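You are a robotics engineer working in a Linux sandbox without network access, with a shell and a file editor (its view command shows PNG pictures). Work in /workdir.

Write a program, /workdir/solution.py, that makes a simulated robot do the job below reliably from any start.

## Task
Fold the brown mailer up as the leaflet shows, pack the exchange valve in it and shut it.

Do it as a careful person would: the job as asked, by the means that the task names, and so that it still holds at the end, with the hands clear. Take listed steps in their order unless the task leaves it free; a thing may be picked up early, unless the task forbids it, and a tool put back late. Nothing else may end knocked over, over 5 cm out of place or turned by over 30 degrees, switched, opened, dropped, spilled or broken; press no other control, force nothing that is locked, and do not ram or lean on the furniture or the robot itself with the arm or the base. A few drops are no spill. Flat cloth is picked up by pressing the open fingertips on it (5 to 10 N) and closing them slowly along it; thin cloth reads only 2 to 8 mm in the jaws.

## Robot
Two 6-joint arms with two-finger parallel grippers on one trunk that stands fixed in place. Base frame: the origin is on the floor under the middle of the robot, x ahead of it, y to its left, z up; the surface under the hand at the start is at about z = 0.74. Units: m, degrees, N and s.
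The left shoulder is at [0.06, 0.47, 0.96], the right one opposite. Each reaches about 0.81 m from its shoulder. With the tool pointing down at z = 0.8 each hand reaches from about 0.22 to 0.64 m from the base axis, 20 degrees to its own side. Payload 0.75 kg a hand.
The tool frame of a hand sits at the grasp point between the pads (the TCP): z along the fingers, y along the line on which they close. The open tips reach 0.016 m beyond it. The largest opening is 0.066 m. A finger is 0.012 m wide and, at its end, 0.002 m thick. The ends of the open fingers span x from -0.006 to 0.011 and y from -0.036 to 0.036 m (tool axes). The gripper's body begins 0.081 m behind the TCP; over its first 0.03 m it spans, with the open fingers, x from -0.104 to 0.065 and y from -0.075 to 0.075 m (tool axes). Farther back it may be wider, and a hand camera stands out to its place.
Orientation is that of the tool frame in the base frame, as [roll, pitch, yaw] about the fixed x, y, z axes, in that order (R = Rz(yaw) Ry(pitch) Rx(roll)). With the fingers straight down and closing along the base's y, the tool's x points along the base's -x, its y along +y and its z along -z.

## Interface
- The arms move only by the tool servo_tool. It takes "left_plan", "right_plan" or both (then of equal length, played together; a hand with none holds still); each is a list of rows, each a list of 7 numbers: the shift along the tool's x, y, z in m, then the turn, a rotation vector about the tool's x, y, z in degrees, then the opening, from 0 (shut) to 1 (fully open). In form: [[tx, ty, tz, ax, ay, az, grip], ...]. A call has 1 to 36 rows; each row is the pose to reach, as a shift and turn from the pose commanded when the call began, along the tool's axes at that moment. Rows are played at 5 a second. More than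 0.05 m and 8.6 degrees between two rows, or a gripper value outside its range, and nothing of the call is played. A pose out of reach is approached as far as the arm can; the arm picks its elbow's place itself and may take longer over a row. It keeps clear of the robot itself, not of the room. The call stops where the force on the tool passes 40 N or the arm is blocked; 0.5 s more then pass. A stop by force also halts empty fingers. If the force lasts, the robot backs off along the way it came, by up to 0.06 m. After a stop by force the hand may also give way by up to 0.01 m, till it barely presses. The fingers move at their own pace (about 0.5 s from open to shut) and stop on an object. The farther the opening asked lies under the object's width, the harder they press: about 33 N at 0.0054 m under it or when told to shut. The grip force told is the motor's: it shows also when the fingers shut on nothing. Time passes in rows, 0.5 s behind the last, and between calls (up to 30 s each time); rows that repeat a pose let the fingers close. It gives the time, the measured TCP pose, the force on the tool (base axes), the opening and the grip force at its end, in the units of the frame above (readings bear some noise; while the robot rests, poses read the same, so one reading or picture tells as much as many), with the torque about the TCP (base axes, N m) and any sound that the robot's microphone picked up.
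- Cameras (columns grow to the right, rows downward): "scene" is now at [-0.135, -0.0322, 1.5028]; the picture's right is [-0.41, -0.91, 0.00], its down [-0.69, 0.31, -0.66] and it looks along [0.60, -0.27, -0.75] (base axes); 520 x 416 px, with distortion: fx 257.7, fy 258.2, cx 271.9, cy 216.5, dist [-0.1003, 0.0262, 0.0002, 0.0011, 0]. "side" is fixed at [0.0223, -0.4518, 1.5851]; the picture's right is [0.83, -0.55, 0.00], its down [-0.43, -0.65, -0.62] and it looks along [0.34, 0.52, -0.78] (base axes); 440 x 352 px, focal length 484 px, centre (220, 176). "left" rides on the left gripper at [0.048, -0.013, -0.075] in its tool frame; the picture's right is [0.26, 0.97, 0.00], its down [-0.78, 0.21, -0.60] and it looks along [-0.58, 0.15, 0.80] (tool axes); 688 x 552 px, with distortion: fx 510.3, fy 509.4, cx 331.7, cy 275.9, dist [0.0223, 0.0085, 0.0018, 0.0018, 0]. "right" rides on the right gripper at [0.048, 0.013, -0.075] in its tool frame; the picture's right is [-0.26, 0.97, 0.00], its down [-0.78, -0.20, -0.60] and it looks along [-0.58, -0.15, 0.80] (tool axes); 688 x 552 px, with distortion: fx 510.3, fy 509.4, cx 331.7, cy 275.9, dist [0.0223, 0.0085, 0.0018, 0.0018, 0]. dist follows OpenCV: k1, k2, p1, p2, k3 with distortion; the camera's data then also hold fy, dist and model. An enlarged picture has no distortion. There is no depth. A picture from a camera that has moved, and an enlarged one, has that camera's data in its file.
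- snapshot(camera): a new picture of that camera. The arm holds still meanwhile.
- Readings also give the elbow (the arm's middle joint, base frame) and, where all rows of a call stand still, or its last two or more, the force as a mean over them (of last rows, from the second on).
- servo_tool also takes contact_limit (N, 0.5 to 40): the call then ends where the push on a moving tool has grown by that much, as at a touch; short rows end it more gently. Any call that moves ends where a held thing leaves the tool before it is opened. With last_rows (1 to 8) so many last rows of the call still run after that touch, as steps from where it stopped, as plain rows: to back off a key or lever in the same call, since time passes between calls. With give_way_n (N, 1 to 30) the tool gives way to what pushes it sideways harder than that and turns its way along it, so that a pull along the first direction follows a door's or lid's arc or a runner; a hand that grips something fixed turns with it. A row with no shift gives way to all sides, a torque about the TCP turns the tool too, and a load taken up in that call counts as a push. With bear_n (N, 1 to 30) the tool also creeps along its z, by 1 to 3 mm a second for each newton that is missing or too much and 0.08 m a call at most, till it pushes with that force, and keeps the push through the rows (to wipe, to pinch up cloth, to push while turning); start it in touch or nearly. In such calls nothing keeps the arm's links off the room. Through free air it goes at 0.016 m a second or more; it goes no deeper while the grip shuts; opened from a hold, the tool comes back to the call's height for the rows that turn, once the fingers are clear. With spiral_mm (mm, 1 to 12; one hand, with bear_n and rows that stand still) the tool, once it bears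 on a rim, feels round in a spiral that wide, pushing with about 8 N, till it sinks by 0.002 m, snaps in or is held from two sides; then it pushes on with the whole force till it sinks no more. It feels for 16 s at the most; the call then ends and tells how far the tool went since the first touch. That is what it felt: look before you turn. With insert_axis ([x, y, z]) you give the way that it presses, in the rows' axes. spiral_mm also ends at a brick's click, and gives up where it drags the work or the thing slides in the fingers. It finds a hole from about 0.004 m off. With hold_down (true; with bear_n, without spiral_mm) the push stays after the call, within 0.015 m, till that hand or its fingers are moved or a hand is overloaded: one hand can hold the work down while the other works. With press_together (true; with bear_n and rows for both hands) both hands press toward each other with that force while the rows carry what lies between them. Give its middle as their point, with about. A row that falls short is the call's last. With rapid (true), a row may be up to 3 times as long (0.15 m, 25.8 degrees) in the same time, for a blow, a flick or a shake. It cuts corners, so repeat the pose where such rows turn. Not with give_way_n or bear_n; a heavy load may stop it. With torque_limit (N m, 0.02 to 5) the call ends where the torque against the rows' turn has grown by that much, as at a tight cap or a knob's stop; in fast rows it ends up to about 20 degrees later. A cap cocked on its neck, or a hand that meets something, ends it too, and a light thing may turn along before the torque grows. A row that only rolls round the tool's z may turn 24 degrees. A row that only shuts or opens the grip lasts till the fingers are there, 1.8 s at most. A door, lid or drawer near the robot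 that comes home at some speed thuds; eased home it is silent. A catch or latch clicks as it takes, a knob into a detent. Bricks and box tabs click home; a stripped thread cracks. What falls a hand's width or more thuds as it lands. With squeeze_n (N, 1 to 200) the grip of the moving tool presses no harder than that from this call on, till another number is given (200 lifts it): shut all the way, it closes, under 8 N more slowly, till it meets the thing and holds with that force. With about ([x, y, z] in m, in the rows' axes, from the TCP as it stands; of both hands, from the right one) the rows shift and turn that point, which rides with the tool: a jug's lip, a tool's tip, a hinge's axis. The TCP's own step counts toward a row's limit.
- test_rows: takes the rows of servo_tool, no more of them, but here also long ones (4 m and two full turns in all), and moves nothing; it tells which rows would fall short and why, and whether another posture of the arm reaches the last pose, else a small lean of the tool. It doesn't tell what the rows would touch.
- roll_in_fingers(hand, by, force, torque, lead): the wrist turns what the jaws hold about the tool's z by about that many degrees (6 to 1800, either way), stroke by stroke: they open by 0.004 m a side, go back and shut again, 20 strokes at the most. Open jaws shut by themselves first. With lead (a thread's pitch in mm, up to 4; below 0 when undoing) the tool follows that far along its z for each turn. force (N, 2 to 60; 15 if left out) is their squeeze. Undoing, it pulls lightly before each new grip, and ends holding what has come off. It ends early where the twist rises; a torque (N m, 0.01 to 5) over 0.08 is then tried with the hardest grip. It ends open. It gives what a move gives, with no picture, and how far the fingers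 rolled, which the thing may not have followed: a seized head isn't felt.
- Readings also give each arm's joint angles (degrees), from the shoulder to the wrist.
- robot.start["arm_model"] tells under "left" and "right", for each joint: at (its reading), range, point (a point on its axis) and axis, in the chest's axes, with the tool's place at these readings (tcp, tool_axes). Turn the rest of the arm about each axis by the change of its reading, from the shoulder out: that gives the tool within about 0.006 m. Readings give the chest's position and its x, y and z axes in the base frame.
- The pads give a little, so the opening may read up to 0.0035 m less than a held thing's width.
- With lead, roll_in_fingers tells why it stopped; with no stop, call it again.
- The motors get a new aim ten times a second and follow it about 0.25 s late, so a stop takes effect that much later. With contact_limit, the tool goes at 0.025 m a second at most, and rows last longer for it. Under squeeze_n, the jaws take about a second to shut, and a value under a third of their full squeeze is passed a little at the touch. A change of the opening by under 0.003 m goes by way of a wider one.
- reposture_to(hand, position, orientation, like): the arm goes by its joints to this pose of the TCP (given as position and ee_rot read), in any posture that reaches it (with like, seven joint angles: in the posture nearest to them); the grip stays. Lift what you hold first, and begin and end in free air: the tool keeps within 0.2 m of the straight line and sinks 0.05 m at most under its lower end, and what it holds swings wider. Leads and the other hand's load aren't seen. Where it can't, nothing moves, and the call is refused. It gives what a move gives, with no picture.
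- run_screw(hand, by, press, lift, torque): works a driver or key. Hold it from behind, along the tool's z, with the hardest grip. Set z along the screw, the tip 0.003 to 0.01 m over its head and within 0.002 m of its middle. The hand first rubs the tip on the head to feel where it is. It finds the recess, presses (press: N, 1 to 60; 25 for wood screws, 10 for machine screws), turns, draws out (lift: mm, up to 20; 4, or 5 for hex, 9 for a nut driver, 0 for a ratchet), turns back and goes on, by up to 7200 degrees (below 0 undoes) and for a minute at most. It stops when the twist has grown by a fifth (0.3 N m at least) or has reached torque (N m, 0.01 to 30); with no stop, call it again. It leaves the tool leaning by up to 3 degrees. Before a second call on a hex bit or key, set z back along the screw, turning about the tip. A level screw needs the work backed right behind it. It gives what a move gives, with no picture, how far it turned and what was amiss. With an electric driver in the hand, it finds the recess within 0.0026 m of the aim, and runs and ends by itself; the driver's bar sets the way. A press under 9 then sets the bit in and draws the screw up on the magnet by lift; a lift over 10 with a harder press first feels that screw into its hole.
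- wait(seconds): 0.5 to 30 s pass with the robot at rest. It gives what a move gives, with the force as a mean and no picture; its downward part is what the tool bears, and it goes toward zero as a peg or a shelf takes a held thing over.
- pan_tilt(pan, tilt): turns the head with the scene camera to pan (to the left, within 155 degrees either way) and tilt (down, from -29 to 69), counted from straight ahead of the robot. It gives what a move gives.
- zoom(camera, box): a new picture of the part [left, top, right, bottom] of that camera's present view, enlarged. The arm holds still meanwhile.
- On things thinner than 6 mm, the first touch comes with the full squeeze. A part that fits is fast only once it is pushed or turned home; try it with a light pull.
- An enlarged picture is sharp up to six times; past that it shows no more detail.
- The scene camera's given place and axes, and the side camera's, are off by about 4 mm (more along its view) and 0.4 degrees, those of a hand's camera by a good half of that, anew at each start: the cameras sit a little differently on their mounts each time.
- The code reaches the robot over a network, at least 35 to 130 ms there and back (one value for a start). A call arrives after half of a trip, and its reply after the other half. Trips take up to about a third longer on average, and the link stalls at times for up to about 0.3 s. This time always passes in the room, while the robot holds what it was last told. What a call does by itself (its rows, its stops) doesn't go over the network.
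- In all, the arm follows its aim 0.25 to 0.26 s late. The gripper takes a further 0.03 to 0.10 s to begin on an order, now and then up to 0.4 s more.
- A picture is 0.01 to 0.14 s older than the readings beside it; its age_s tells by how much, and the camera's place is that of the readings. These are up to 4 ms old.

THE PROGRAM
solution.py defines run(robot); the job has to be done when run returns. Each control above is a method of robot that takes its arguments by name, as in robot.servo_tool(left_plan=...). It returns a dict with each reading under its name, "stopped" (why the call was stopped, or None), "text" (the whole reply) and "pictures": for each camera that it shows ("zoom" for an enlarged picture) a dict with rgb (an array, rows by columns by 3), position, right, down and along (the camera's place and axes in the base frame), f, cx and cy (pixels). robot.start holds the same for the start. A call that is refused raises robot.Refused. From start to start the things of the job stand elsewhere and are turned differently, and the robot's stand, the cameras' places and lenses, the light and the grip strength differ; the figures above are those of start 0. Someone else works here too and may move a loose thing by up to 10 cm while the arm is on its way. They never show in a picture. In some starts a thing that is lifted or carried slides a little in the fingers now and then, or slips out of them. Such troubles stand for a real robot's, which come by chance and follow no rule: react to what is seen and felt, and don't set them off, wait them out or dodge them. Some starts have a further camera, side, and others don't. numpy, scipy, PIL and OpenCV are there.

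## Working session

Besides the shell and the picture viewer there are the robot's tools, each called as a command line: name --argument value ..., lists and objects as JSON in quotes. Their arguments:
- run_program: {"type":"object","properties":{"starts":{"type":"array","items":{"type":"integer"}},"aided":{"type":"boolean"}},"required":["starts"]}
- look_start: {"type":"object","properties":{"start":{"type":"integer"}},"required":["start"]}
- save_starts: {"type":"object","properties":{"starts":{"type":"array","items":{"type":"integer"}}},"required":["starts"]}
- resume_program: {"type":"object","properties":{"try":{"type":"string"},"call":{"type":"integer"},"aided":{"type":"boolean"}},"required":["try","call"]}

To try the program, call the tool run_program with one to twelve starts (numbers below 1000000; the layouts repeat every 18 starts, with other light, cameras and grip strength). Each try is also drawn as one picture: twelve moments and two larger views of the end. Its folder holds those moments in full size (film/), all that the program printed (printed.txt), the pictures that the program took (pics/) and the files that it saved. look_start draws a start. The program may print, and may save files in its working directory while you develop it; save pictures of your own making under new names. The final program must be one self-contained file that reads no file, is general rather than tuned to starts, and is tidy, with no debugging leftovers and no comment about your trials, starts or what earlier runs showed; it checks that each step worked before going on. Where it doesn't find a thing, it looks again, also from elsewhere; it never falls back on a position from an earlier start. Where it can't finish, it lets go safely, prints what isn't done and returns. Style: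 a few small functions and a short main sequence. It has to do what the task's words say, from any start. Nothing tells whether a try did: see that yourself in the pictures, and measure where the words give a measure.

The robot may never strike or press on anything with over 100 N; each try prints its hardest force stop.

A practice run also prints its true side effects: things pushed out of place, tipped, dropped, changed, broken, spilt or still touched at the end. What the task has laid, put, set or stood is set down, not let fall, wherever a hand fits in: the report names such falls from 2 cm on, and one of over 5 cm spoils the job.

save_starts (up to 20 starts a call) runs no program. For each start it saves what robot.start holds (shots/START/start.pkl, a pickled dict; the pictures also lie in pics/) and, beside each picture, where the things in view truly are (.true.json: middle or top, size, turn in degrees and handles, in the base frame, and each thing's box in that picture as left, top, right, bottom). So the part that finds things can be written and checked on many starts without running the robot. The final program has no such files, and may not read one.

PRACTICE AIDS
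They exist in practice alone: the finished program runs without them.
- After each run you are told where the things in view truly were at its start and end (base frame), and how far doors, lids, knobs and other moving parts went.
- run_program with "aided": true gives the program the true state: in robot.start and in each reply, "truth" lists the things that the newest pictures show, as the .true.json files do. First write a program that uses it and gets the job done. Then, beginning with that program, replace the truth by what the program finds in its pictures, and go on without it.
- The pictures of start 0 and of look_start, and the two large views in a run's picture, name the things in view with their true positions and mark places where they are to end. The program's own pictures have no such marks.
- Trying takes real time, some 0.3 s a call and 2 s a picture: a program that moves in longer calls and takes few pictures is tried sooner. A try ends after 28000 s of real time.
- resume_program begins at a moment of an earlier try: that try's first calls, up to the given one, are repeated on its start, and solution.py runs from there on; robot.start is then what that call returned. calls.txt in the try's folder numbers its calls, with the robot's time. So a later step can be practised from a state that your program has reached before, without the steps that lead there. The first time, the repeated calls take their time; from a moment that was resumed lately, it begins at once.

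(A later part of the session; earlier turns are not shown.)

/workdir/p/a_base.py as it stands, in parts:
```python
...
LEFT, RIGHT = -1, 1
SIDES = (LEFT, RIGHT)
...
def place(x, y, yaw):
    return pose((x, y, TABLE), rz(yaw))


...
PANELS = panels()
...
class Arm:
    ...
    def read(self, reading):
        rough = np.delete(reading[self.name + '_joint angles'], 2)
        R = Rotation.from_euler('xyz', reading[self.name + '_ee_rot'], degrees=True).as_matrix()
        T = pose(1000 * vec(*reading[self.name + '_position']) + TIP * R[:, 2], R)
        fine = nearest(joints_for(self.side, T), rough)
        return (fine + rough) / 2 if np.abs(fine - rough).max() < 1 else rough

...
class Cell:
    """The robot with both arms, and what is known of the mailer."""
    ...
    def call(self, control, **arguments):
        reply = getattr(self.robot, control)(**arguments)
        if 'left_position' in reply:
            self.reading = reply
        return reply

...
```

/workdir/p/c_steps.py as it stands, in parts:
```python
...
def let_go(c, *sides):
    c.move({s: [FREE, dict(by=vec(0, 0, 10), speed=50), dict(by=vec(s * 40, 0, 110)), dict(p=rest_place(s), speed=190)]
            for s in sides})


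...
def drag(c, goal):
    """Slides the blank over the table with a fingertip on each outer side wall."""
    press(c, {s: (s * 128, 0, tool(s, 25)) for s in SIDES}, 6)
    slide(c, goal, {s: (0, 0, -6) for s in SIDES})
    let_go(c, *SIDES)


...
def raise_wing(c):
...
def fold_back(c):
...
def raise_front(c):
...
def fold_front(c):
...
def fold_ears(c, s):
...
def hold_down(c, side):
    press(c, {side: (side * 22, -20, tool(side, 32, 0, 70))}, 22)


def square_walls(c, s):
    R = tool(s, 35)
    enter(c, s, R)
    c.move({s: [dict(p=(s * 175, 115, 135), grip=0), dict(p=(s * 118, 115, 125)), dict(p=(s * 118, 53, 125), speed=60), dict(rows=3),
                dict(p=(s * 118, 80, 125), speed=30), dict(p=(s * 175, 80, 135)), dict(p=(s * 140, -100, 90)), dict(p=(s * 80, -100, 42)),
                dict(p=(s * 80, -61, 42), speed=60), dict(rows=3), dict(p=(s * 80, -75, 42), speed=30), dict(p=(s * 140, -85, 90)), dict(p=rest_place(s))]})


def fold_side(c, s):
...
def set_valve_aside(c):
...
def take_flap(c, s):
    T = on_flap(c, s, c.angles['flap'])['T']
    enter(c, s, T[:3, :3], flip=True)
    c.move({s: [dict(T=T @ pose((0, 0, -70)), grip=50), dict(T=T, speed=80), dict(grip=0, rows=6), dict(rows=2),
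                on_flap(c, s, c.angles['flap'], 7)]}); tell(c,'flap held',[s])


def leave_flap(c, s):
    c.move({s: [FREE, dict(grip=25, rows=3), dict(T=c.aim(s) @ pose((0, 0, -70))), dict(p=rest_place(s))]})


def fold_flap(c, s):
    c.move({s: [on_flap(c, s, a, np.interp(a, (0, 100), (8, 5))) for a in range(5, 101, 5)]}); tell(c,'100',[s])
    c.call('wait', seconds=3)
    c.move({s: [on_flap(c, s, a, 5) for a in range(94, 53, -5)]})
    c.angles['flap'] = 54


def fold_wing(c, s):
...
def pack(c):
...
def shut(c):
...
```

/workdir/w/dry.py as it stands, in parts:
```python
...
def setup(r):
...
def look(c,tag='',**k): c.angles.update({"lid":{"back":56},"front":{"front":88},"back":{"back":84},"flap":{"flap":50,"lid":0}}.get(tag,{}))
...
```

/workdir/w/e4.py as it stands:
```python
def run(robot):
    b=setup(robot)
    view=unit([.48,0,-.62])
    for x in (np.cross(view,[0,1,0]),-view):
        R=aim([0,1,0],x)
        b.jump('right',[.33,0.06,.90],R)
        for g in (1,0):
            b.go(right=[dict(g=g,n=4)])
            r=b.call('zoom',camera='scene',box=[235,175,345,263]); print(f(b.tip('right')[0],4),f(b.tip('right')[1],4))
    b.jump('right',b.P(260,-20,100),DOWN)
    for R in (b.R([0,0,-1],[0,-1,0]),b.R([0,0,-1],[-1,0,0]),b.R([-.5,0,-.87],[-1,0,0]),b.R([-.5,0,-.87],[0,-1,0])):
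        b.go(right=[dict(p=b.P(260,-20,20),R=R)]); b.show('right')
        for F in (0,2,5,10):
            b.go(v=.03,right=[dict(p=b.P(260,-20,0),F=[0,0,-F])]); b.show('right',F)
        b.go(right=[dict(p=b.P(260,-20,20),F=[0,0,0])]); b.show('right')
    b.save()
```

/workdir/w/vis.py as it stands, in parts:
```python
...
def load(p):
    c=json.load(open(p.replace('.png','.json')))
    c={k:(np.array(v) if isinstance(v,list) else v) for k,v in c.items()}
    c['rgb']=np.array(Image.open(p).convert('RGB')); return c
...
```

```bash
cd /workdir; cat p/dev.py; cat p/e4.py; cat w/dry.py
```

```text
# ---- dev only
def f(v,n=0):
    v=np.round(np.array(v,float),n); return (v.astype(int) if n==0 else v).tolist()
TN={'front':'front wall','back':'back wall','lid':'lid','flap':'tuck flap'}
for s_ in SIDES:
    for k_,n_ in (('front ear','front ear'),('back ear','back ear'),('outer','outer wall'),('top','wall top'),('inner','inner wall'),('wing','lid wing')): TN[k_,s_]=NAME[s_]+' '+n_
SHORT={k:(k if isinstance(k,str) else NAME[k[1]][0].upper()+''.join(w[0] for w in k[0].split())) for k in TN}
_call=Cell.call
def call_(self,control,**a):
    r=_call(self,control,**a); self.n=getattr(self,'n',0)+1
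    if 'truth' in r:
        self.truth={**getattr(self,'truth',{}),**{t['name'].replace('brown mailer ',''):t for t in r['truth']}}; self.seen={t['name'].replace('brown mailer ','') for t in r['truth']}
    for l in r.get('text','').split('\n'):
        if l.startswith('sound') or 'short' in l or 'click' in l: print('   [%s]'%l[:150])
    STATES[self.n]=pickle.dumps(({s:vars(a) for s,a in self.arms.items()},{k:v for k,v in vars(self).items() if k not in('robot','reading','arms')}))
    STATES[self.n,'r']={k:v for k,v in r.items() if k not in('pictures','truth','text')}
    pickle.dump(STATES,open('states.pkl','wb'))
    return r
Cell.call=call_
import pickle,base64
STATES={}; LAST={}
def restore(robot):
    c=Cell(robot); arms,rest=pickle.loads(base64.b64decode(RESUME))
    for s in SIDES: vars(c.arms[s]).update(arms[s])
    vars(c).update(rest); return c
def true_state(c):
    t=c.truth; m=t['brown mailer']; yaw=m['yaw']
    if 'left outer wall' in c.seen and 'right outer wall' in c.seen:
        d=np.subtract(t['right outer wall']['centre'],t['left outer wall']['centre']); y=np.degrees(np.arctan2(d[1],d[0]))
        if abs(y-yaw)<1.5: yaw=y
    return (1000*m['centre'][0],1000*m['centre'][1],yaw),{k:t[n]['now'] for k,n in TN.items() if n in t}
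def tell(c,tag='',hands=()):
    p,a=true_state(c); m=c.truth['brown mailer']
    s='%d %s box %s%s %s'%(c.n,tag,f(p,1),' tilt%s z%s'%(m['tilt'],m['centre'][2]) if m['tilt'] else '',' '.join('%s%s%d'%(SHORT[k],'=' if TN[k] in c.seen else '~',round(v)) for k,v in a.items() if abs(v)>1.5 and (not tag or abs(v-LAST.get(k,-99))>1.4 or tag in('resumed','end'))))
    LAST.update({k:v for k,v in a.items() if abs(v-LAST.get(k,-99))>1.4})
    for h in hands: s+=' |%s err%s F%s w%.1f'%(NAME[h][0],f(c.tips(h)[:3,3]-c.aim(h)[:3,3]),f(c.box[:3,:3].T@c.reading[NAME[h]+'_force']),c.width(h))
    print(s)
def peek(c,box=(165,120,375,288)):
    c.call('zoom',camera='scene',box=list(box))
def look(c,tag='',**need):
    peek(c); p,c.angles=true_state(c); c.box=place(*p); tell(c,tag)
    v=c.truth['exchange valve']; c.valve=place(1000*v['centre'][0],1000*v['centre'][1],v['yaw'])
    for k,a in c.angles.items():
        if a<need.get(SHORT[k],-99): raise SystemExit('failed '+SHORT[k])
def setup(robot):
    if robot.start['time_s']>1:
        c=restore(robot); look(c,'resumed'); return c
    c=Cell(robot)
    c.arms[LEFT].offset=vec(1.71,0.28,-0.08,-6.26,-3.85,-1.5); c.arms[LEFT].shift=vec(-14.01,-5.67,2.06)
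    c.arms[RIGHT].offset=vec(0.3,0.24,-0.29,-0.82,0.33,-1.06); c.arms[RIGHT].shift=vec(.62,.66,.66)
    for s in SIDES: c.jump(s,place(340,0,-90)@pose((s*250,0,170),tool(s,25)))
    c.call('pan_tilt',pan=0,tilt=52)
    look(c,'start')
    return c
def trace(c,ways,every=2,speed=150,hands=None):
    rows={s:c.steps(s,w,speed) for s,w in ways.items()}; n=max(map(len,rows.values()))
    for i in range(0,n,every):
        c.move({s:[dict(T=T,grip=g,force=F,speed=1e4) for T,g,F in (r+r[-1:]*n)[i:min(n,i+every)]] for s,r in rows.items()})
        tell(c,'r%d'%(i+every),hands or list(ways))
def close_up(c,side,point,size=60):
    pic=c.call('snapshot',camera=NAME[side])['pictures'][NAME[side]]
    a=c.arms[side]; T=a.true_pose(a.read(c.reading)); L=carry(np.linalg.inv(T),carry(c.box,point))-vec(48,13*side,-91)
    r,d,al=vec(-.26*side,.97,0),vec(-.78,-.2*side,-.6),vec(-.58,-.15*side,.8)
    u,v=pic['cx']+pic['f']*(L@r)/(L@al),pic['cy']+pic['f']*(L@d)/(L@al); u=np.clip(u,size,688-size); v=np.clip(v,size,552-size)
    c.call('zoom',camera=NAME[side],box=[int(u-size),int(v-size*.8),int(u+size),int(v+size*.8)])

def fine(c,s,tag=''):
    a=true_state(c)[1]; T=folded(('inner',s),a); p=carry(T,(s*222.3,0,1.5))
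    print('   %d %s o%.1f t%.1f i%.1f sum%.1f tab x%.2f z%.2f w%.1f gf%.0f tips%s F%s %s'%(c.n,tag,a['outer',s],a['top',s],a['inner',s],a['outer',s]+a['top',s]+a['inner',s],s*p[0],p[2],c.width(s),c.reading[NAME[s]+'_finger_force'],f(c.tips(s)[:3,3],1),f(c.box[:3,:3].T@c.reading[NAME[s]+'_force']),'' if TN['inner',s] in c.seen else 'UNSEEN'))
def run(robot):
    c=setup(robot)
    set_valve_aside(c); look(c,'aside')
    drag(c,place(320,0,-90)); look(c,'dragged')
    raise_wing(c); look(c,'wing',Lw=8)
    fold_back(c); look(c,'back',back=70)
    raise_front(c); look(c,'pried',front=5)
    fold_front(c); look(c,'front',front=70)
    for s in SIDES: fold_ears(c,s); look(c,'ears')
    for s in SIDES: fold_side(c,s); look(c,'side')
# dry run: joints, slab, table, hand-hand
import sys,pickle,inspect; sys.path.insert(0,'/workdir/w')
import clear
import glob
src=''.join(open(f).read() for f in ['/workdir/p/a_base.py','/workdir/p/c_steps.py']+sys.argv[1:2]); exec(src)
st=pickle.load(open('/workdir/shots/4/start.pkl','rb')); LOG={}
class Rob:
    start=st
    def __getattr__(s,n): return lambda **k:{'stopped':None}
Cell.tips=Cell.aim
_o=Arm.order
def order(a):
    fn=[f.function for f in inspect.stack(0) if f.filename=='<string>']; step=fn[fn.index('run')-1]; c=C
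    L=LOG.setdefault((step,a.side,'F' if a.q[4]<0 else 'N'),dict(q=[],step=0,slab=999,tab=999,hh=999)); L['q'].append(a.q)
    if 'jump' not in fn: L['step']=max(L['step'],abs(a.q-getattr(a,'prev',a.q)).max())
    a.prev=a.q
    G=lambda b:{k:carry(b.true_pose(b.q),v[::7]) for k,v in clear.gripper(b.side,b.grip).items()}
    g=G(a); W=np.vstack(list(g.values())); d=np.hypot(np.maximum(W[:,0]-176,0),np.maximum(W[:,2]-835,0)).min()
    if d<L['slab']: L['slab']=d; L['sw']=np.round(c.aim(a.side)[:3,3]).astype(int).tolist()
    Pb=carry(np.linalg.inv(c.box),W)
    for n in ('lid','flap',('wing',1),('wing',-1)):
        if c.angles.get('back',0)>50:
            d=clear.pdist(Pb,n,{'back':88})
            if d<L.get('lid',99): L['lid']=d; L['lw']=np.round(c.aim(a.side)[:3,3]).astype(int).tolist()
    L['tab']=min(L['tab'],min(v[:,2].min() for k,v in g.items() if k not in('tip','fing'))-740)
    o=G(c.arms[-a.side]); O=np.vstack(list(o.values())); d,i=cKDTree(W).query(O); j=d.argmin()
    if d[j]<L['hh']:
        nm=lambda g,i:np.concatenate([[k]*len(v) for k,v in g.items()])[i]
        L['hh']=d[j]; L['who']='%s-%s at %s'%(nm(g,i[j]),nm(o,j),np.round(c.aim(a.side)[:3,3]).astype(int).tolist())
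    return _o(a)
Arm.order=order
def setup(r):
    global C; C=Cell(r); C.box=place(320,20,-85); C.valve=place(491,-175,6)
    if sys.argv[2:]:
        arms,rest=pickle.loads(pickle.load(open(glob.glob('/workdir/runs/%03d_*'%int(sys.argv[2]))[0]+'/states.pkl','rb'))[int(sys.argv[3])])
        for s in SIDES: vars(C.arms[s]).update(arms[s])
        vars(C).update(rest)
        if 'truth' in rest:
            t=rest['truth']; m=t['brown mailer']; C.box=place(1000*m['centre'][0],1000*m['centre'][1],m['yaw'])
            C.angles={k:t[n]['now'] for k in PANELS for n in ['%s'%({'front':'front wall','back':'back wall','flap':'tuck flap'}.get(k,k) if isinstance(k,str) else NAME[k[1]]+' '+{'outer':'outer wall','top':'wall top','inner':'inner wall','wing':'lid wing'}.get(k[0],k[0]))] if n in t}
    return C
def look(c,tag='',**k): c.angles.update({"lid":{"back":56},"front":{"front":88},"back":{"back":84},"flap":{"flap":50,"lid":0}}.get(tag,{}))
trace=lambda c,w,*a,**k:c.move(w)
tell=peek=fine=close_up=lambda *a:None
try: run(Rob())
except Trouble as e: print('TROUBLE',e,[np.round(a.q) for a in C.arms.values()])
for k,L in LOG.items():
    q=np.array(L['q']); print(*k,'q1max %d'%q[:,1].max(),'q3 %d..%d q4 %d..%d q5 %d..%d'%tuple(np.c_[q.min(0),q.max(0)][3:].ravel()),'q2max %d step %d slab %d table %d hands %d'%(q[:,2].max(),L['step'],L['slab'],L['tab'],L['hh']),L['who'] if L['hh']<30 else '','SLAB %s'%L['sw'] if L['slab']<20 else '','LID %d %s'%(L['lid'],L['lw']) if L.get('lid',99)<12 else '')
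```

```bash
cd /workdir; cat w/fit.py; echo ------; cat w/cal2.py; echo -----; cat w/vis.py; echo ----; cat w/e2.py; echo ----; cat w/z.py; cat w/pr.sh; ls runs/059_start4 runs/059_start4/film; ls runs/059_start4/pics | head -30
```

```text
import sys; sys.path.insert(0,'/workdir/w')
from vis import *
from lib import *
from scipy.spatial import cKDTree
from scipy.optimize import least_squares
half=[(0,-106.3),(5,-107.5),(9,-111),(10.6,-117),(95,-117),(95,-115.3),(124,-113.3),(149.8,-99.2),(149.8,-66),(146,-62.4),(95,-62.4),(95,-60.5),(156.4,-60.5),(156.4,-57),(163,-57),(219,-53.5),(219,-42.5),(222.3,-40.5),(222.3,-22),(219,-20),
(219,20),(222.3,22),(222.3,40.5),(219,42.5),(219,53.5),(163,57),(156.4,57),(156.4,60.5),(95,60.5),(95,62.4),(146,62.4),(149.8,66),(149.8,99.2),(124,113.3),(95,115.3),(95,117.2),(87.5,117.2),(87.5,119.3),(94,120),(100,122.7),(106,127),(112,133),(124,148.5),(136,168),(136,207.5),(87.5,224.5),(87.5,231.3),(82.5,231.3),(82.5,260),(81,269),(76,277),(69,281.7),(60,283),(0,283)]
OUT=np.array(half+[(-x,y) for x,y in half[::-1]][1:])/1000
SL=[np.array([(sx*89.6,sy*19),(sx*94,sy*19),(sx*94,sy*43.6),(sx*89.6,sy*43.6),(sx*89.6,sy*19)])/1000 for sx in(1,-1) for sy in (1,-1)]
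def dense(P,s=0.0002):
    return np.vstack([np.linspace(a,b,max(2,int(np.linalg.norm(b-a)/s))) for a,b in zip(P[:-1],P[1:])])
DEN=np.vstack([dense(p) for p in [OUT]+SL]); TREE=cKDTree(DEN)
def moved(c,x):
    R=turn(x[3:]); d=dict(c); d['position']=c['position']+x[:3]/1000
    for k in('right','down','along'): d[k]=R@c[k]
    return d
def edgepts(c,fing=None):
    im=cv2.GaussianBlur(c['rgb'].astype(np.float32),(0,0),0.8)
    S=im.sum(2); br=(im[...,0]-im[...,2]); 
    ref=np.percentile(br[br>20],60)
    m=(br>0.4*ref)
    cs,_=cv2.findContours(m.astype(np.uint8),cv2.RETR_LIST,cv2.CHAIN_APPROX_NONE)
    p=np.vstack([k[:,0] for k in cs if len(k)>15]); H,W=m.shape
    ok=(p[:,0]>2)&(p[:,0]<W-3)&(p[:,1]>2)&(p[:,1]<H-3)
    dark=cv2.dilate(cv2.morphologyEx((S<130).astype(np.uint8),cv2.MORPH_OPEN,np.ones((19,19))),np.ones((13,13)))>0
    ok&=~dark[p[:,1],p[:,0]]
    p=p[ok].astype(float)
    g=np.stack([cv2.Sobel(br,cv2.CV_32F,1,0),cv2.Sobel(br,cv2.CV_32F,0,1)],-1)[p[:,1].astype(int),p[:,0].astype(int)]
    return p-0.5*g/np.linalg.norm(g,axis=1)[:,None]
def fitcam(c,ctr,yaw,prior=(6,3)):
    a=np.radians(yaw); M=np.array([[np.cos(a),np.sin(a)],[-np.sin(a),np.cos(a)]])
    p=edgepts(c)[::2]; d=ray(c,p)
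    def toB(x):
        dd=d@turn(x[3:]).T; o=c['position']+x[:3]/1000
        t=(0.743-o[2])/np.minimum(dd[:,2],-1e-3); return ((o+dd*t[:,None])[:,:2]-ctr)@M.T,t
    def res(x,ok):
        q,t=toB(x); return TREE.query(q[ok])[0]/t[ok]*c['f']
    best=None
    for st in [np.zeros(6)]+[np.r_[0,0,0,np.random.RandomState(k).randn(3)*3] for k in range(8)]:
        x=st
        for sc in (15,5,1.5,0.8):
            q,t=toB(x); ok=res(x,slice(None))<sc*5
            if ok.sum()<20: break
            x=least_squares(lambda x:np.r_[res(x,ok),x[:3]/prior[0]*sc,x[3:]/prior[1]*sc],x,loss='cauchy',f_scale=sc,max_nfev=15).x
        r=res(x,slice(None)); s=np.exp(-r**2/4).sum()
        if best is None or s>best[0]: best=(s,x,len(r))
    return best
def draw(c,ctr,yaw):
    a=np.radians(yaw); M=np.array([[np.cos(a),np.sin(a)],[-np.sin(a),np.cos(a)]])
    P=np.c_[DEN[::10]@M+ctr,np.full(len(DEN[::10]),.743)]; P=P[(P-c['position'])@c['along']>0.03]
    im=c['rgb'].copy()
    for u in proj(c,P):
        if abs(u).max()<3000: cv2.circle(im,tuple(np.round(u).astype(int)),1,(255,0,255),-1)
    return im
if __name__=='__main__':
    run=sys.argv[1]; log=pickle.load(open(run+'/log.pkl','rb')); ims=[]
    ctr=np.array([0.320,0.021]); yaw=-83.5
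    files={h:sorted(glob.glob(f'{run}/pics/*_{h}.png'))[1:] for h in('left','right')}
    for n,k,r in log:
        if 'left_position' in r: last=r
        if n=='snapshot':
            h=k['camera']; c=load(files[h].pop(0)); s,x,N=fitcam(c,ctr,yaw)
            tcp=np.array(last[h+'_position']); t=moved(c,x)['position']+turn(x[3:])@(tcp-c['position'])
            print(h,int(s),N,'cam',f(x[:3]),'rot',f(x[3:]),'tcp err',f((t-tcp)*1000),last[h+'_joint angles'])
            ims.append(draw(moved(c,x),ctr,yaw))
    sheet(ims,'w/a.png',4,400)
------
from fit import *
np.set_printoptions(linewidth=200,suppress=True,precision=2)
def grav(h,q):
    p,R,pts,ax=fk(h,q,True)
    ms=[(1,0.8,(pts[1]+pts[2])/2),(2,0.7,(pts[2]+pts[3])/2),(5,0.85,pts[3]+0.075*R[:,2]-.01*R[:,0])]
    return np.array([sum(ax[j]@np.cross(c-pts[j],[0,0,-9.81*m]) for k,m,c in ms if k>=j) for j in range(6)])
for run in sys.argv[1:]:
    D=pickle.load(open(run+'/cal.pkl','rb'))
    for h in SIDE:
        d=[o for o in D if o['h']==h and o['s']>250]
        Q=[];T=[];G=[];M=[]
        for o in d:
            r=o['r']; p=A(r[h+'_position']); R=from_rpy(r[h+'_ee_rot']); c=o['c']; C=np.column_stack([c['right'],c['down'],c['along']])
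            q=joints(r,h); q=ik(h,p,R,q[4]<0); Q.append(q); G.append(grav(h,q)); M.append((R.T@(c['position']-p),R.T@C))
            T.append((c['position']+o['x'][:3]/1000,turn(o['x'][3:])@C))
        def res(x,mode):
            out=[]
            for q,g,(mp,mR),(tp,tR) in zip(Q,G,M,T):
                dq=x[:6]+(x[12:18]*g if mode&1 else 0)+(x[18:24]*np.tanh(g/.05) if mode&2 else 0)
                p,R=fk(h,q+dq); cp=p+R@(mp+x[6:9]/1000); cR=R@turn(x[9:12])@mR
                if mode&4: cp=cp+x[24:27]/1000
                e=rv(cR@tR.T); L=tR[:,2]*0.25
                out+=list((cp-tp)*1000+np.cross(np.radians(e),L)*1000*.5)+list(e*3)
            return np.r_[out,x[6:9]/3,x[9:12]/.5,x[12:]/20]
        for mode in (4,):
            s=least_squares(res,np.zeros(27),args=(mode,),loss='soft_l1'); e=s.fun[:len(d)*6].reshape(-1,6)
            print(run[-8:],h,len(d),mode,'med',np.median(abs(e),0)*1.48/[1,1,1,3,3,3],'off',s.x[:6],'mount',s.x[6:12],'\n      ',s.x[12:18] if mode&1 else '',s.x[18:24] if mode&2 else '',s.x[24:] if mode&4 else '')
-----
import json,numpy as np,cv2,glob
from PIL import Image
def load(p):
    c=json.load(open(p.replace('.png','.json')))
    c={k:(np.array(v) if isinstance(v,list) else v) for k,v in c.items()}
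    c['rgb']=np.array(Image.open(p).convert('RGB')); return c
def proj(c,P):
    d=np.asarray(P,float)-c['position']
    z=d@c['along']; x=d@c['right']/z; y=d@c['down']/z
    if 'dist' in c:
        k1,k2,p1,p2,k3=c['dist']; r=x*x+y*y; g=1+k1*r+k2*r*r
        x,y=x*g+2*p1*x*y+p2*(r+2*x*x), y*g+p1*(r+2*y*y)+2*p2*x*y
    return np.stack([c['cx']+c['f']*x,c['cy']+c.get('fy',c['f'])*y],-1)
def ray(c,uv):
    uv=np.asarray(uv,float)
    x=(uv[...,0]-c['cx'])/c['f']; y=(uv[...,1]-c['cy'])/c.get('fy',c['f'])
    if 'dist' in c:
        q=cv2.undistortPoints(np.stack([x,y],-1).reshape(-1,1,2),np.eye(3),c['dist']).reshape(uv.shape); x,y=q[...,0],q[...,1]
    return x[...,None]*c['right']+y[...,None]*c['down']+c['along']
def hit(c,uv,z):
    d=ray(c,uv); return c['position']+d*((z-c['position'][2])/d[...,2])[...,None]
def rect(c,ctr,yaw,xr,yr,s,z=0.743):
    a=np.radians(yaw); ex=np.array([np.cos(a),np.sin(a),0]); ey=np.array([-np.sin(a),np.cos(a),0])
    X,Y=np.meshgrid(np.arange(xr[0],xr[1],s),np.arange(yr[1],yr[0],-s))
    P=np.array([ctr[0],ctr[1],z])+X[...,None]*ex+Y[...,None]*ey
    uv=proj(c,P).astype(np.float32)
    return cv2.remap(c['rgb'],uv[...,0],uv[...,1],cv2.INTER_CUBIC)
def sheet(files,out,cols=3,w=520):
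    ims=[Image.open(f).convert('RGB') if isinstance(f,str) else Image.fromarray(f) for f in files]
    h=max(int(i.height*w/i.width) for i in ims)
    S=Image.new('RGB',(cols*w,h*((len(ims)+cols-1)//cols)))
    for k,i in enumerate(ims): S.paste(i.resize((w,int(i.height*w/i.width)),Image.LANCZOS),(k%cols*w,k//cols*h))
    S.save(out)
----
def run(robot):
    b=Bot(robot)
    D=aim([0,0,-1],[-1,0,0])
    b.jump('left',[.25,.45,1.05],D); b.jump('right',[.25,-.45,1.05],D)
    b.call('pan_tilt',pan=0,tilt=52)
    r=b.call('zoom',camera='scene',box=[170,150,380,318])
    m=[t for t in r['truth'] if t['name']=='brown mailer'][0]; c=A(m['centre'])
    rs=np.random.RandomState(1)
    for h,sg in (('left',1),('right',-1)):
        k=0
        while k<22:
            z=unit([rs.uniform(-.4,.7),-sg*rs.uniform(-.3,1.1),-1]); a=rs.uniform(0,6.28)
            R=aim(z,[np.cos(a),np.sin(a),0]); look=R@[-.58,.15*sg,.8]
            if look[2]>-.7: continue
            p=c+[rs.uniform(0,.08),rs.uniform(-.05,.05),0]-look*rs.uniform(.24,.36)-R@[.048,-.013*sg,-.075]
            q=ik(h,p,R)
            if q is None or p[2]<.87 or abs(q[5])>160 or abs(q[3])>110 or q[4]<15 or q[4]>110 or q[2]<35 or p[0]>.5 or p[0]<.24: continue
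            try: b.jump(h,p,R,like=f(np.insert(q,2,0)))
            except robot.Refused as e: continue
            if k%2: b.go(**{h:[(p+rs.randn(3)*.015,R@turn(rs.randn(3)*4))]})
            b.call('wait',seconds=.5)
            k+=1
            r=b.call('snapshot',camera=h)
        b.jump(h,[.25,.45*sg,1.05],D)
    b.save()
----
# z.py run [idx...] : contact sheet of zoom pictures of a run (negative idx from the end)
import sys,glob,cv2,numpy as np
d=glob.glob('/workdir/runs/%03d_*'%int(sys.argv[1]))[0]; F=sorted(glob.glob(d+'/pics/*.png')); F=[x for x in F if '/000_' not in x]
print(len(F),'pics'); F=[F[int(i)] for i in sys.argv[2:]] or F[-6:]
n=len(F); cols=1 if n==1 else 2 if n<=4 else 3; w=min(800,1290//cols); h=w*4//5
S=np.zeros((h*((n+cols-1)//cols),w*cols,3),np.uint8)
for i,x in enumerate(F):
    im=cv2.resize(cv2.imread(x),(w,h),interpolation=cv2.INTER_AREA); cv2.putText(im,x.split('/')[-1][:-4],(4,14),0,.5,(0,0,255),1); S[i//cols*h:i//cols*h+h,i%cols*w:i%cols*w+w]=im
cv2.imwrite('/workdir/w/a.png',S)
#!/bin/bash
grep -v '^ *File\|^ *\^\|^ *~\|^    ' /workdir/runs/$(printf %03d $1)_*/printed.txt | cut -c1-200
runs/059_start4:
calls.txt
film
film.png
pics
printed.txt
solution.py
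states.pkl

runs/059_start4/film:
00_453s.png
01_482s.png
02_482s.png
03_511s.png
04_541s.png
05_541s.png
06_575s.png
07_575s.png
08_606s.png
09_644s.png
10_644s.png
11_645s.png
228_zoom.json
228_zoom.png
229_zoom.json
229_zoom.png
246_zoom.json
246_zoom.png
249_zoom.json
249_zoom.png
```

```bash
cd /workdir; cat p/e1.py p/e2.py p/e3.py p/e5.py; cat w/clear.py; ls shots/4 shots/4/pics; python -c "
import json;print(json.dumps(json.load(open('shots/4/pics/000_scene.true.json')))[:3000])"
```

```text
def pry(c, side, panel, crease, spot, inward, R, upto, push, down, ff):
    inward, spot = unit(inward), vec(*spot, 0)
    off = corner(R, JAWS, -inward)
    start = spot - 5 * inward - off
    c.move({side: [dict(p=start + (0, 0, 40), R=R, grip=JAWS,force=(0,0,0)), dict(p=start + (0, 0, 8)),
                   dict(p=start - (0, 0, 1), speed=20), dict(force=(0, 0, -3), rows=2)]})
    spot[2] = c.tips(side)[2, 3] + off[2]
    S=lambda: '%s%.1f'%(f(c.tips(side)[:3,3]+off-spot,1),true_state(c)[1][crease])
    out=['z%.1f'%spot[2]]
    c.move({side: [dict(p=start + (0, 0, spot[2]), force=(0, 0, -down), rows=2), dict(p=spot - off, speed=12),
                   dict(force=push * inward-(0,0,down), rows=4)]}); out.append(S())
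    parent, away, at, _ = PANELS[crease]
    lever = spot[:2] @ away - at
    for part in ((1,2),(3,4),(7,10),np.arange(15,31,5),np.arange(35,upto+1,5)):
        way=[]
        for a in part:
            T = folded(panel, {**c.angles, crease: a})
            way.append(dict(p=carry(T, spot) - off, force=T[:3, :3] @ (push * inward + (0, 0, ff*200 / lever))))
        c.move({side: way}, speed=40); out.append('%d:'%a+S())
        if a>=10 and true_state(c)[1][crease]<2: break
    print(push,down,' '.join(out))
    return true_state(c)[1][crease]>20
def run(robot):
    c=setup(robot)
    drag(c,place(320,50,-90)); park(c,*SIDES); look(c,'dragged')
    press(c,{RIGHT:(-10,-20,tool(RIGHT,45,-10))},20); tell(c,'held',[RIGHT])
    for out,back,push,down in ((35,10,6,2),(35,10,10,3),(15,10,6,2),(15,25,10,3)):
        if pry(c,LEFT,'lid','back',(-100,220),(.33,-.94,0),rz(19)@tool(LEFT,out,back),80,push,down,1): break
    peek(c); c.call('wait',seconds=3)
    c.move({LEFT:[dict(force=(0,0,0),rows=2),dict(by=vec(-80,0,60))]}); let_go(c,RIGHT); park(c,*SIDES); look(c,'lid')
def pry(c, side, panel, crease, spot, inward, R, upto, push, down, ff):
    inward, spot = unit(inward), vec(*spot, 0)
    off = corner(R, JAWS, -inward)
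    start = spot - 5 * inward - off
    c.move({side: [dict(p=start + (0, 0, 40), R=R, grip=JAWS,force=(0,0,0)), dict(p=start + (0, 0, 8)),
                   dict(p=start - (0, 0, 1), speed=20), dict(force=(0, 0, -3), rows=2)]})
    spot[2] = c.tips(side)[2, 3] + off[2]
    S=lambda: '%s%.1f'%(f(c.tips(side)[:3,3]+off-spot,1),true_state(c)[1][crease])
    out=['z%.1f'%spot[2]]
    hold=c.box[:3,:3].T@c.arms[-side].force
    c.move({side: [dict(p=start + (0, 0, spot[2]), force=(0, 0, -down), rows=2), dict(p=spot - off, speed=12,rows=3),
                   dict(force=push * inward-(0,0,down), rows=4)],-side:[dict(rows=5),dict(force=hold-.7*push*inward,rows=4)]}); out.append(S())
    parent, away, at, _ = PANELS[crease]
    lever = spot[:2] @ away - at
    for part in [(a-3,a) for a in range(6,55,6)]:
        way=[]
        for a in part:
            T = folded(panel, {**c.angles, crease: a})
            way.append(dict(p=carry(T, spot) - off, force=T[:3, :3] @ (push * inward + (0, 0, ff*200 / lever))))
        c.move({side: way}, speed=60); out.append('\n  %d:'%a+S()+' err%s F%s'%(f(T[:3,:3].T@(c.tips(side)-c.aim(side))[:3,3],1),f(T[:3,:3].T@c.box[:3,:3].T@c.reading['left_force'],1)))
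        if a>=10 and true_state(c)[1][crease]<2: break
    print(push,down,' '.join(out)); tell(c,'',SIDES)
    c.move({side:[dict(force=(0,0,0),rows=2),dict(by=vec(0,-10,10))],-side:[dict(force=hold,rows=2)]})
    return true_state(c)[1][crease]>15
def run(robot):
    c=setup(robot)
    c.move({RIGHT:[dict(force=(0,0,-20),rows=3)]})
    for out,back,push,down in ((30,-10,12,2),(30,-10,18,2)):
        c.box=place(*true_state(c)[0])
        if pry(c,LEFT,'front','front',(-35 if out else -75,-117),(0,1,0),tool(LEFT,out,back),55,push,down,1.2): break
    peek(c); tell(c)
def run(robot):
    c=setup(robot)
    for s,x,y,R in ((LEFT,-280,50,tool(LEFT,10,0,0)),(LEFT,-150,260,tool(LEFT,40,0,90)),(RIGHT,290,-40,tool(RIGHT,35,0,0)),(RIGHT,0,0,tool(RIGHT,30,0,90))):
        press(c,{s:(x,y,R)},10)
        for F in ((0,0,-20),(0,0,-30),(0,8,-30),(0,16,-30),(0,24,-30),(0,8,-30),(0,-8,-30),(0,-16,-30),(0,-24,-30),(0,0,-30),(8,0,-30),(16,0,-30),(0,0,-30),(-8,0,-30),(-16,0,-30),(0,0,-30),(0,0,-15)):
            c.move({s:[dict(force=F,rows=3),dict(rows=2)]})
        let_go(c,s); park(c,s)
def run(robot):
    c=setup(robot)
    shut(c); look(c,'shut'); c.call('wait',seconds=20); look(c,'end')
import sys; sys.path.insert(0,'/workdir/p')
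from a_base import *
def blk(x0,x1,y0,y1,d0,d1,s=5):
    g=np.stack(np.meshgrid(*[np.linspace(a,b,max(2,int(abs(b-a)/s)+1)) for a,b in((x0,x1),(y0,y1),(-d0,-d1))]),-1).reshape(-1,3); return g
def gripper(side,g):
    fing=np.vstack([blk(max(-28,-3.5-.36*d),min(28,8.5+.29*d),s*(g/2+min(7,.105*d)),s*(g/2+min(28,2+.4*d)),d,d,4) for d in range(30,91,4) for s in(1,-1)])
    tip=np.vstack([blk(-3.5-.36*d,8.5+.29*d,s*(g/2+.105*d),s*(g/2+2+.4*d),d,d,3) for d in range(0,30,3) for s in(1,-1)])
    return dict(tip=tip,fing=fing,rail=blk(-18,29,-75,75,90,116),cam=blk(29,62,13*side-11,13*side+11,87,107),mount=blk(-115,-38,-21,21,110,155),wrist=blk(-38,25,-26,26,116,235,8))
def cloud(side,T,g,box):
    P={k:carry(T,v) for k,v in gripper(side,g).items()}
    q=joints_for(side,box@T)[0]; pts=carry(np.linalg.inv(box),chain(side,q)[1])
    ax=np.linspace(pts[2],pts[3],30); P['arm']=np.vstack([ax+d*25*e for e in np.eye(3) for d in(1,-1)])
    return P,q
def pdist(P,name,ang):
    L=carry(np.linalg.inv(folded(name,ang)),P); o=PANELS[name][3]; a=o; b=np.roll(o,-1,0); p=L[:,None,:2]
    t=np.clip(((p-a)*(b-a)).sum(-1)/((b-a)**2).sum(-1),0,1); d=np.linalg.norm(p-a-t[...,None]*(b-a),axis=-1).min(1)
    ins=(((a[:,1]>p[...,1])!=(b[:,1]>p[...,1]))&(p[...,0]<(b[:,0]-a[:,0])*(p[...,1]-a[:,1])/(b[:,1]-a[:,1]+1e-9)+a[:,0])).sum(1)%2
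    return np.hypot(np.where(ins,0,d),np.maximum(abs(L[:,2]-1.5)-1.5,0)).min()
def report(tag,ang,hands,box=place(375,20,-90),lim=14,leaf=None,quiet=False):
    out=[]; C={}; qs=''
    for s,(T,g) in hands.items():
        try: C[s],q=cloud(s,T,g,box)
        except Trouble: out.append('%s UNREACHABLE'%NAME[s]); continue
        qs+=' q%s%s'%(NAME[s][0],np.round(q).astype(int).tolist())
        for k,P in C[s].items():
            W=carry(box,P); D={}
            if k not in('tip',): D['table']=P[:,2].min()
            D['slab']=np.hypot(np.maximum(W[:,0]-176,0),np.maximum(W[:,2]-835,0)).min()
            if leaf: D['leaf']=((leaf-W[:,0])*.94+(W[:,2]-740)*.34).min()
            if k!='tip':
                for n in PANELS:
                    if abs(folded(n,ang)-np.eye(4)).max()>.01: D[n if isinstance(n,str) else NAME[n[1]][0].upper()+n[0]]=pdist(P,n,ang)
            out+=['%s.%s-%s %d'%(NAME[s][0],k,n,d) for n,d in D.items() if d<(lim if k!='fing' else min(lim,6))]
    if len(C)==2:
        t={k:cKDTree(v) for k,v in C[RIGHT].items()}
        d=min((t[b].query(P)[0].min(),a,b) for a,P in C[LEFT].items() for b in t)
        if d[0]<45: out.append('HANDS %d %s-%s'%d)
    print(tag,'' if quiet else qs,'|',', '.join(out))
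shots/4:
pics
start.pkl

shots/4/pics:
000_left.json
000_left.png
000_left.true.json
000_right.json
000_right.png
000_right.true.json
000_scene.json
000_scene.png
000_scene.true.json
000_side.json
000_side.png
000_side.true.json
{"time_s": 0.0, "things": [{"name": "brown mailer", "centre": [0.32, 0.021, 0.741], "size": [0.196, 0.118, 0.003], "yaw": -83.0, "tilt": 0, "foot_top_z": [0.74, 0.743], "box": [182, 184, 244, 231]}, {"name": "exchange valve", "centre": [0.491, -0.175, 0.763], "size": [0.132, 0.05, 0.046], "yaw": 6.0, "tilt": 0, "foot_top_z": [0.74, 0.786], "box": [235, 136, 261, 170]}, {"name": "brown mailer inside", "top": [0.324, 0.021, 0.743], "size": [0.152, 0.091], "yaw": -83.0}, {"name": "brown mailer right wall top", "centre": [0.339, -0.138, 0.741], "moves": "turns", "axis": [-0.99, -0.11, 0.0], "pivot": [0.338, -0.134, 0.741], "now": 0.0, "shut_open": [90.0, 0.0], "box": [245, 177, 259, 201]}, {"name": "brown mailer right inner wall", "centre": [0.342, -0.17, 0.741], "handles": [[0.345, -0.19, 0.741]], "moves": "turns", "axis": [-0.99, -0.11, 0.0], "pivot": [0.339, -0.141, 0.741], "now": 0.0, "shut_open": [90.0, 0.0], "box": [247, 172, 273, 200]}, {"name": "brown mailer right outer wall", "centre": [0.335, -0.106, 0.741], "moves": "turns", "axis": [-0.99, -0.11, 0.0], "pivot": [0.332, -0.077, 0.741], "now": -0.0, "shut_open": [90.0, 0.0], "box": [230, 177, 259, 207]}, {"name": "brown mailer right front ear", "centre": [0.248, -0.109, 0.741], "handles": [[0.254, -0.13, 0.741]], "moves": "turns", "axis": [-0.99, -0.11, 0.0], "pivot": [0.243, -0.083, 0.741], "now": -0.0, "shut_open": [90.0, 0.0], "box": [243, 202, 262, 218]}, {"name": "brown mailer left outer wall", "centre": [0.306, 0.148, 0.741], "moves": "turns", "axis": [0.99, 0.11, 0.0], "pivot": [0.309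, 0.119, 0.741], "now": -0.0, "shut_open": [90.0, 0.0], "box": [166, 205, 192, 240]}, {"name": "brown mailer left back ear", "centre": [0.393, 0.151, 0.741], "handles": [[0.387, 0.171, 0.741]], "moves": "turns", "axis": [0.99, 0.11, 0.0], "pivot": [0.398, 0.125, 0.741], "now": 0.0, "shut_open": [90.0, 0.0], "box": [165, 194, 182, 210]}, {"name": "brown mailer left wall top", "centre": [0.302, 0.18, 0.741], "moves": "turns", "axis": [0.99, 0.11, 0.0], "pivot": [0.303, 0.176, 0.741], "now": 0.0, "shut_open": [90.0, 0.0], "box": [165, 213, 176, 239]}, {"name": "brown mailer right back ear", "centre": [0.42, -0.09, 0.741], "handles": [[0.419, -0.111, 0.741]], "moves": "turns", "axis": [-0.99, -0.11, 0.0], "pivot": [0.419, -0.063, 0.741], "now": 0.0, "shut_open": [90.0, 0.0], "box": [224, 171, 242, 183]}, {"name": "brown mailer left inner wall", "centre": [0.299, 0.211, 0.741], "handles": [[0.296, 0.232, 0.741]], "moves": "turns", "axis": [0.99, 0.11, 0.0], "pivot": [0.302, 0.183, 0.741], "now": 0.0, "shut_open": [90.0, 0.0], "box": [150, 213, 175, 246]}, {"name": "brown mailer left front ear", "centre": [0.221, 0.131, 0.741], "handles": [[0.222, 0.152, 0.741]], "moves": "turns", "axis": [0.99, 0.11, 0.0], "pivot": [0.222, 0.105, 0.741], "now": -0.0, "shut_open": [90.0, 0.0], "box": [179, 231, 196, 243]}, {"name": "brown mailer back wall", "centre": [0.408, 0.031, 0.741], "moves": "turns", "axis": [0.11, -0.9
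```

View /workdir/runs/059_start4/film.png

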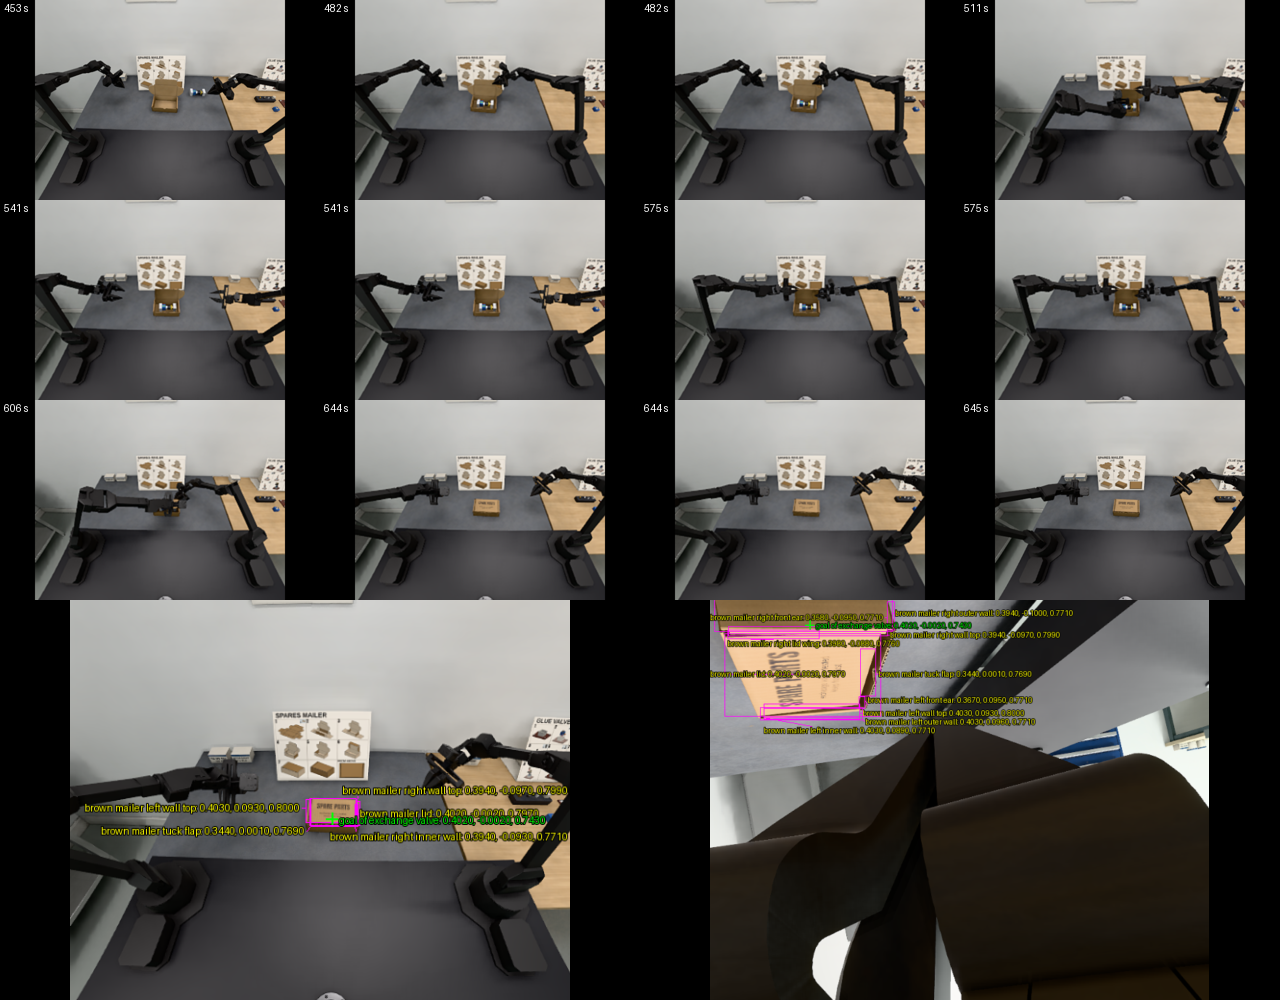

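```bash
cd /workdir; cat > p/e4.py <<'E'
def run(robot):
    c=setup(robot)
    set_valve_aside(c); look(c,'aside')
    drag(c,place(320,0,-90)); look(c,'dragged')
    raise_wing(c); look(c,'wing',Lw=8)
    fold_back(c); look(c,'back',back=70)
    raise_front(c); look(c,'pried',front=5)
    fold_front(c); look(c,'front',front=70)
    for s in SIDES:
        hold_down(c,-s); fold_ears(c,s); let_go(c,-s); look(c,'ears')
    for s in SIDES:
        hold_down(c,-s); square_walls(c,s); fold_side(c,s); let_go(c,-s); look(c,'side')
    pack(c); look(c,'packed')
    for s in SIDES:
        take_flap(c,-s)
        if s==LEFT: fold_flap(c,-s)
        fold_wing(c,s); leave_flap(c,-s); look(c,'flap')
    shut(c); look(c,'shut'); c.call('wait',seconds=20); look(c,'end')
E
python w/dry.py p/e4.py; ./mk p/e4.py
```

```text
Traceback (most recent call last):
  File "/workdir/w/dry.py", line 45, in <module>
    try: run(Rob())
         ~~~^^^^^^^
  File "<string>", line 684, in run
  File "<string>", line 587, in take_flap
KeyError: 'flap'
```

```bash
cd /workdir; python - <<'E'
s=open('w/dry.py').read()
s=s.replace("C=Cell(r); C.box","C=Cell(r); C.angles={k:0 for k in PANELS}; C.box")
open('w/dry.py','w').write(s)
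E
python w/dry.py p/e4.py
```

```text
set_valve_aside 1 N q1max 54 q3 0..27 q4 60..84 q5 -86..28 q2max 121 step 7 slab 158 table 99 hands 219   
drag -1 N q1max 29 q3 27..56 q4 19..58 q5 -92..-68 q2max 135 step 7 slab 52 table 68 hands 103   
drag 1 N q1max 32 q3 27..49 q4 23..60 q5 -89..-71 q2max 128 step 6 slab 69 table 68 hands 103   
raise_wing 1 N q1max 55 q3 31..46 q4 28..44 q5 -107..-76 q2max 141 step 11 slab 149 table 46 hands 57   
raise_wing -1 F q1max 48 q3 -140..-133 q4 -58..-44 q5 -8..6 q2max 132 step 7 slab 156 table 42 hands 57   
fold_back 1 N q1max 52 q3 16..27 q4 27..59 q5 -103..-58 q2max 130 step 8 slab 49 table 66 hands 84   
fold_back -1 F q1max 60 q3 -124..-69 q4 -84..-56 q5 -42..160 q2max 130 step 9 slab 85 table 3 hands 86   
raise_front -1 F q1max 57 q3 -98..-73 q4 -80..-64 q5 28..92 q2max 124 step 8 slab 177 table 62 hands 127   LID 0 [-111, 71, 132]
raise_front 1 N q1max 58 q3 -94..13 q4 36..83 q5 -44..60 q2max 138 step 8 slab 31 table 38 hands 204   LID 5 [40, -51, 25]
fold_front 1 N q1max 42 q3 43..61 q4 36..63 q5 -107..-93 q2max 113 step 4 slab 186 table 49 hands 309   LID 8 [98, 18, 18]
fold_front -1 N q1max 52 q3 -20..0 q4 38..51 q5 -64..-11 q2max 121 step 9 slab 49 table 82 hands 31   
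hold_down 1 N q1max 44 q3 35..45 q4 31..62 q5 -165..-141 q2max 111 step 4 slab 102 table 40 hands 253   
fold_ears -1 F q1max 49 q3 -116..-23 q4 -70..-30 q5 13..56 q2max 126 step 11 slab 140 table 38 hands 93   
fold_ears -1 N q1max 37 q3 21..29 q4 30..63 q5 -126..-105 q2max 116 step 3 slab 94 table 93 hands 49   LID 8 [-96, -20, 34]
let_go 1 N q1max 44 q3 35..45 q4 31..62 q5 -165..-141 q2max 111 step 5 slab 102 table 40 hands 297   
hold_down -1 N q1max 44 q3 35..45 q4 31..62 q5 -165..-141 q2max 111 step 4 slab 101 table 41 hands 300   
fold_ears 1 F q1max 49 q3 -116..-23 q4 -70..-30 q5 13..56 q2max 126 step 11 slab 152 table 38 hands 94   
fold_ears 1 N q1max 37 q3 21..29 q4 30..63 q5 -126..-105 q2max 116 step 3 slab 97 table 92 hands 46   LID 9 [96, -20, 34]
let_go -1 N q1max 44 q3 35..45 q4 31..62 q5 -165..-141 q2max 111 step 5 slab 101 table 41 hands 298   
square_walls -1 N q1max 41 q3 36..67 q4 25..62 q5 -104..-80 q2max 124 step 7 slab 69 table 88 hands 93   LID 0 [-118, 74, 125]
fold_side -1 F q1max 48 q3 -171..-93 q4 -77..-35 q5 -61..43 q2max 121 step 13 slab 96 table 7 hands 10 rail-rail at [-83, -38, 25]  
fold_side 1 N q1max 44 q3 45..45 q4 31..31 q5 -150..-150 q2max 88 step 0 slab 102 table 40 hands 182   
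square_walls 1 N q1max 41 q3 36..67 q4 25..62 q5 -104..-80 q2max 124 step 7 slab 69 table 88 hands 92   LID 0 [118, 74, 125]
fold_side 1 F q1max 48 q3 -171..-93 q4 -77..-35 q5 -61..43 q2max 121 step 13 slab 96 table 7 hands 13 rail-rail at [80, -38, 37]  
fold_side -1 N q1max 44 q3 45..45 q4 31..31 q5 -150..-150 q2max 88 step 0 slab 101 table 41 hands 183   
pack 1 N q1max 58 q3 -18..-7 q4 27..90 q5 -55..36 q2max 121 step 10 slab 128 table 83 hands 173   LID 0 [153, 69, 132]
take_flap 1 F q1max 37 q3 -118..-114 q4 -73..-58 q5 61..88 q2max 116 step 7 slab 209 table 200 hands 345   LID 0 [52, 79, 194]
fold_flap 1 F q1max 37 q3 -113..-22 q4 -63..-32 q5 -82..83 q2max 112 step 12 slab 131 table 92 hands 346   LID 0 [52, 77, 195]
fold_wing -1 F q1max 44 q3 -102..99 q4 -84..-31 q5 -54..51 q2max 133 step 14 slab 97 table 91 hands 72   LID 0 [-111, 73, 132]
fold_wing 1 F q1max 44 q3 -102..99 q4 -84..-32 q5 -54..48 q2max 133 step 14 slab 97 table 91 hands 74   LID 0 [52, 61, 187]
leave_flap 1 F q1max 23 q3 -83..-55 q4 -59..-32 q5 -14..-11 q2max 143 step 5 slab 145 table 148 hands 341   LID 0 [52, 61, 187]
take_flap -1 F q1max 23 q3 -86..-62 q4 -58..-31 q5 -7..-1 q2max 141 step 5 slab 148 table 156 hands 344   LID 0 [-76, 52, 199]
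leave_flap -1 F q1max 23 q3 -86..-62 q4 -58..-31 q5 -7..-1 q2max 141 step 5 slab 148 table 156 hands 341   LID 0 [-52, 62, 188]
shut 1 N q1max 65 q3 46..55 q4 72..87 q5 -128..-110 q2max 103 step 8 slab 206 table 47 hands 123   LID 0 [55, 75, 32]
shut -1 N q1max 48 q3 -60..0 q4 24..74 q5 -63..23 q2max 134 step 13 slab 22 table 69 hands 42   LID 0 [5, 69, 222]
```

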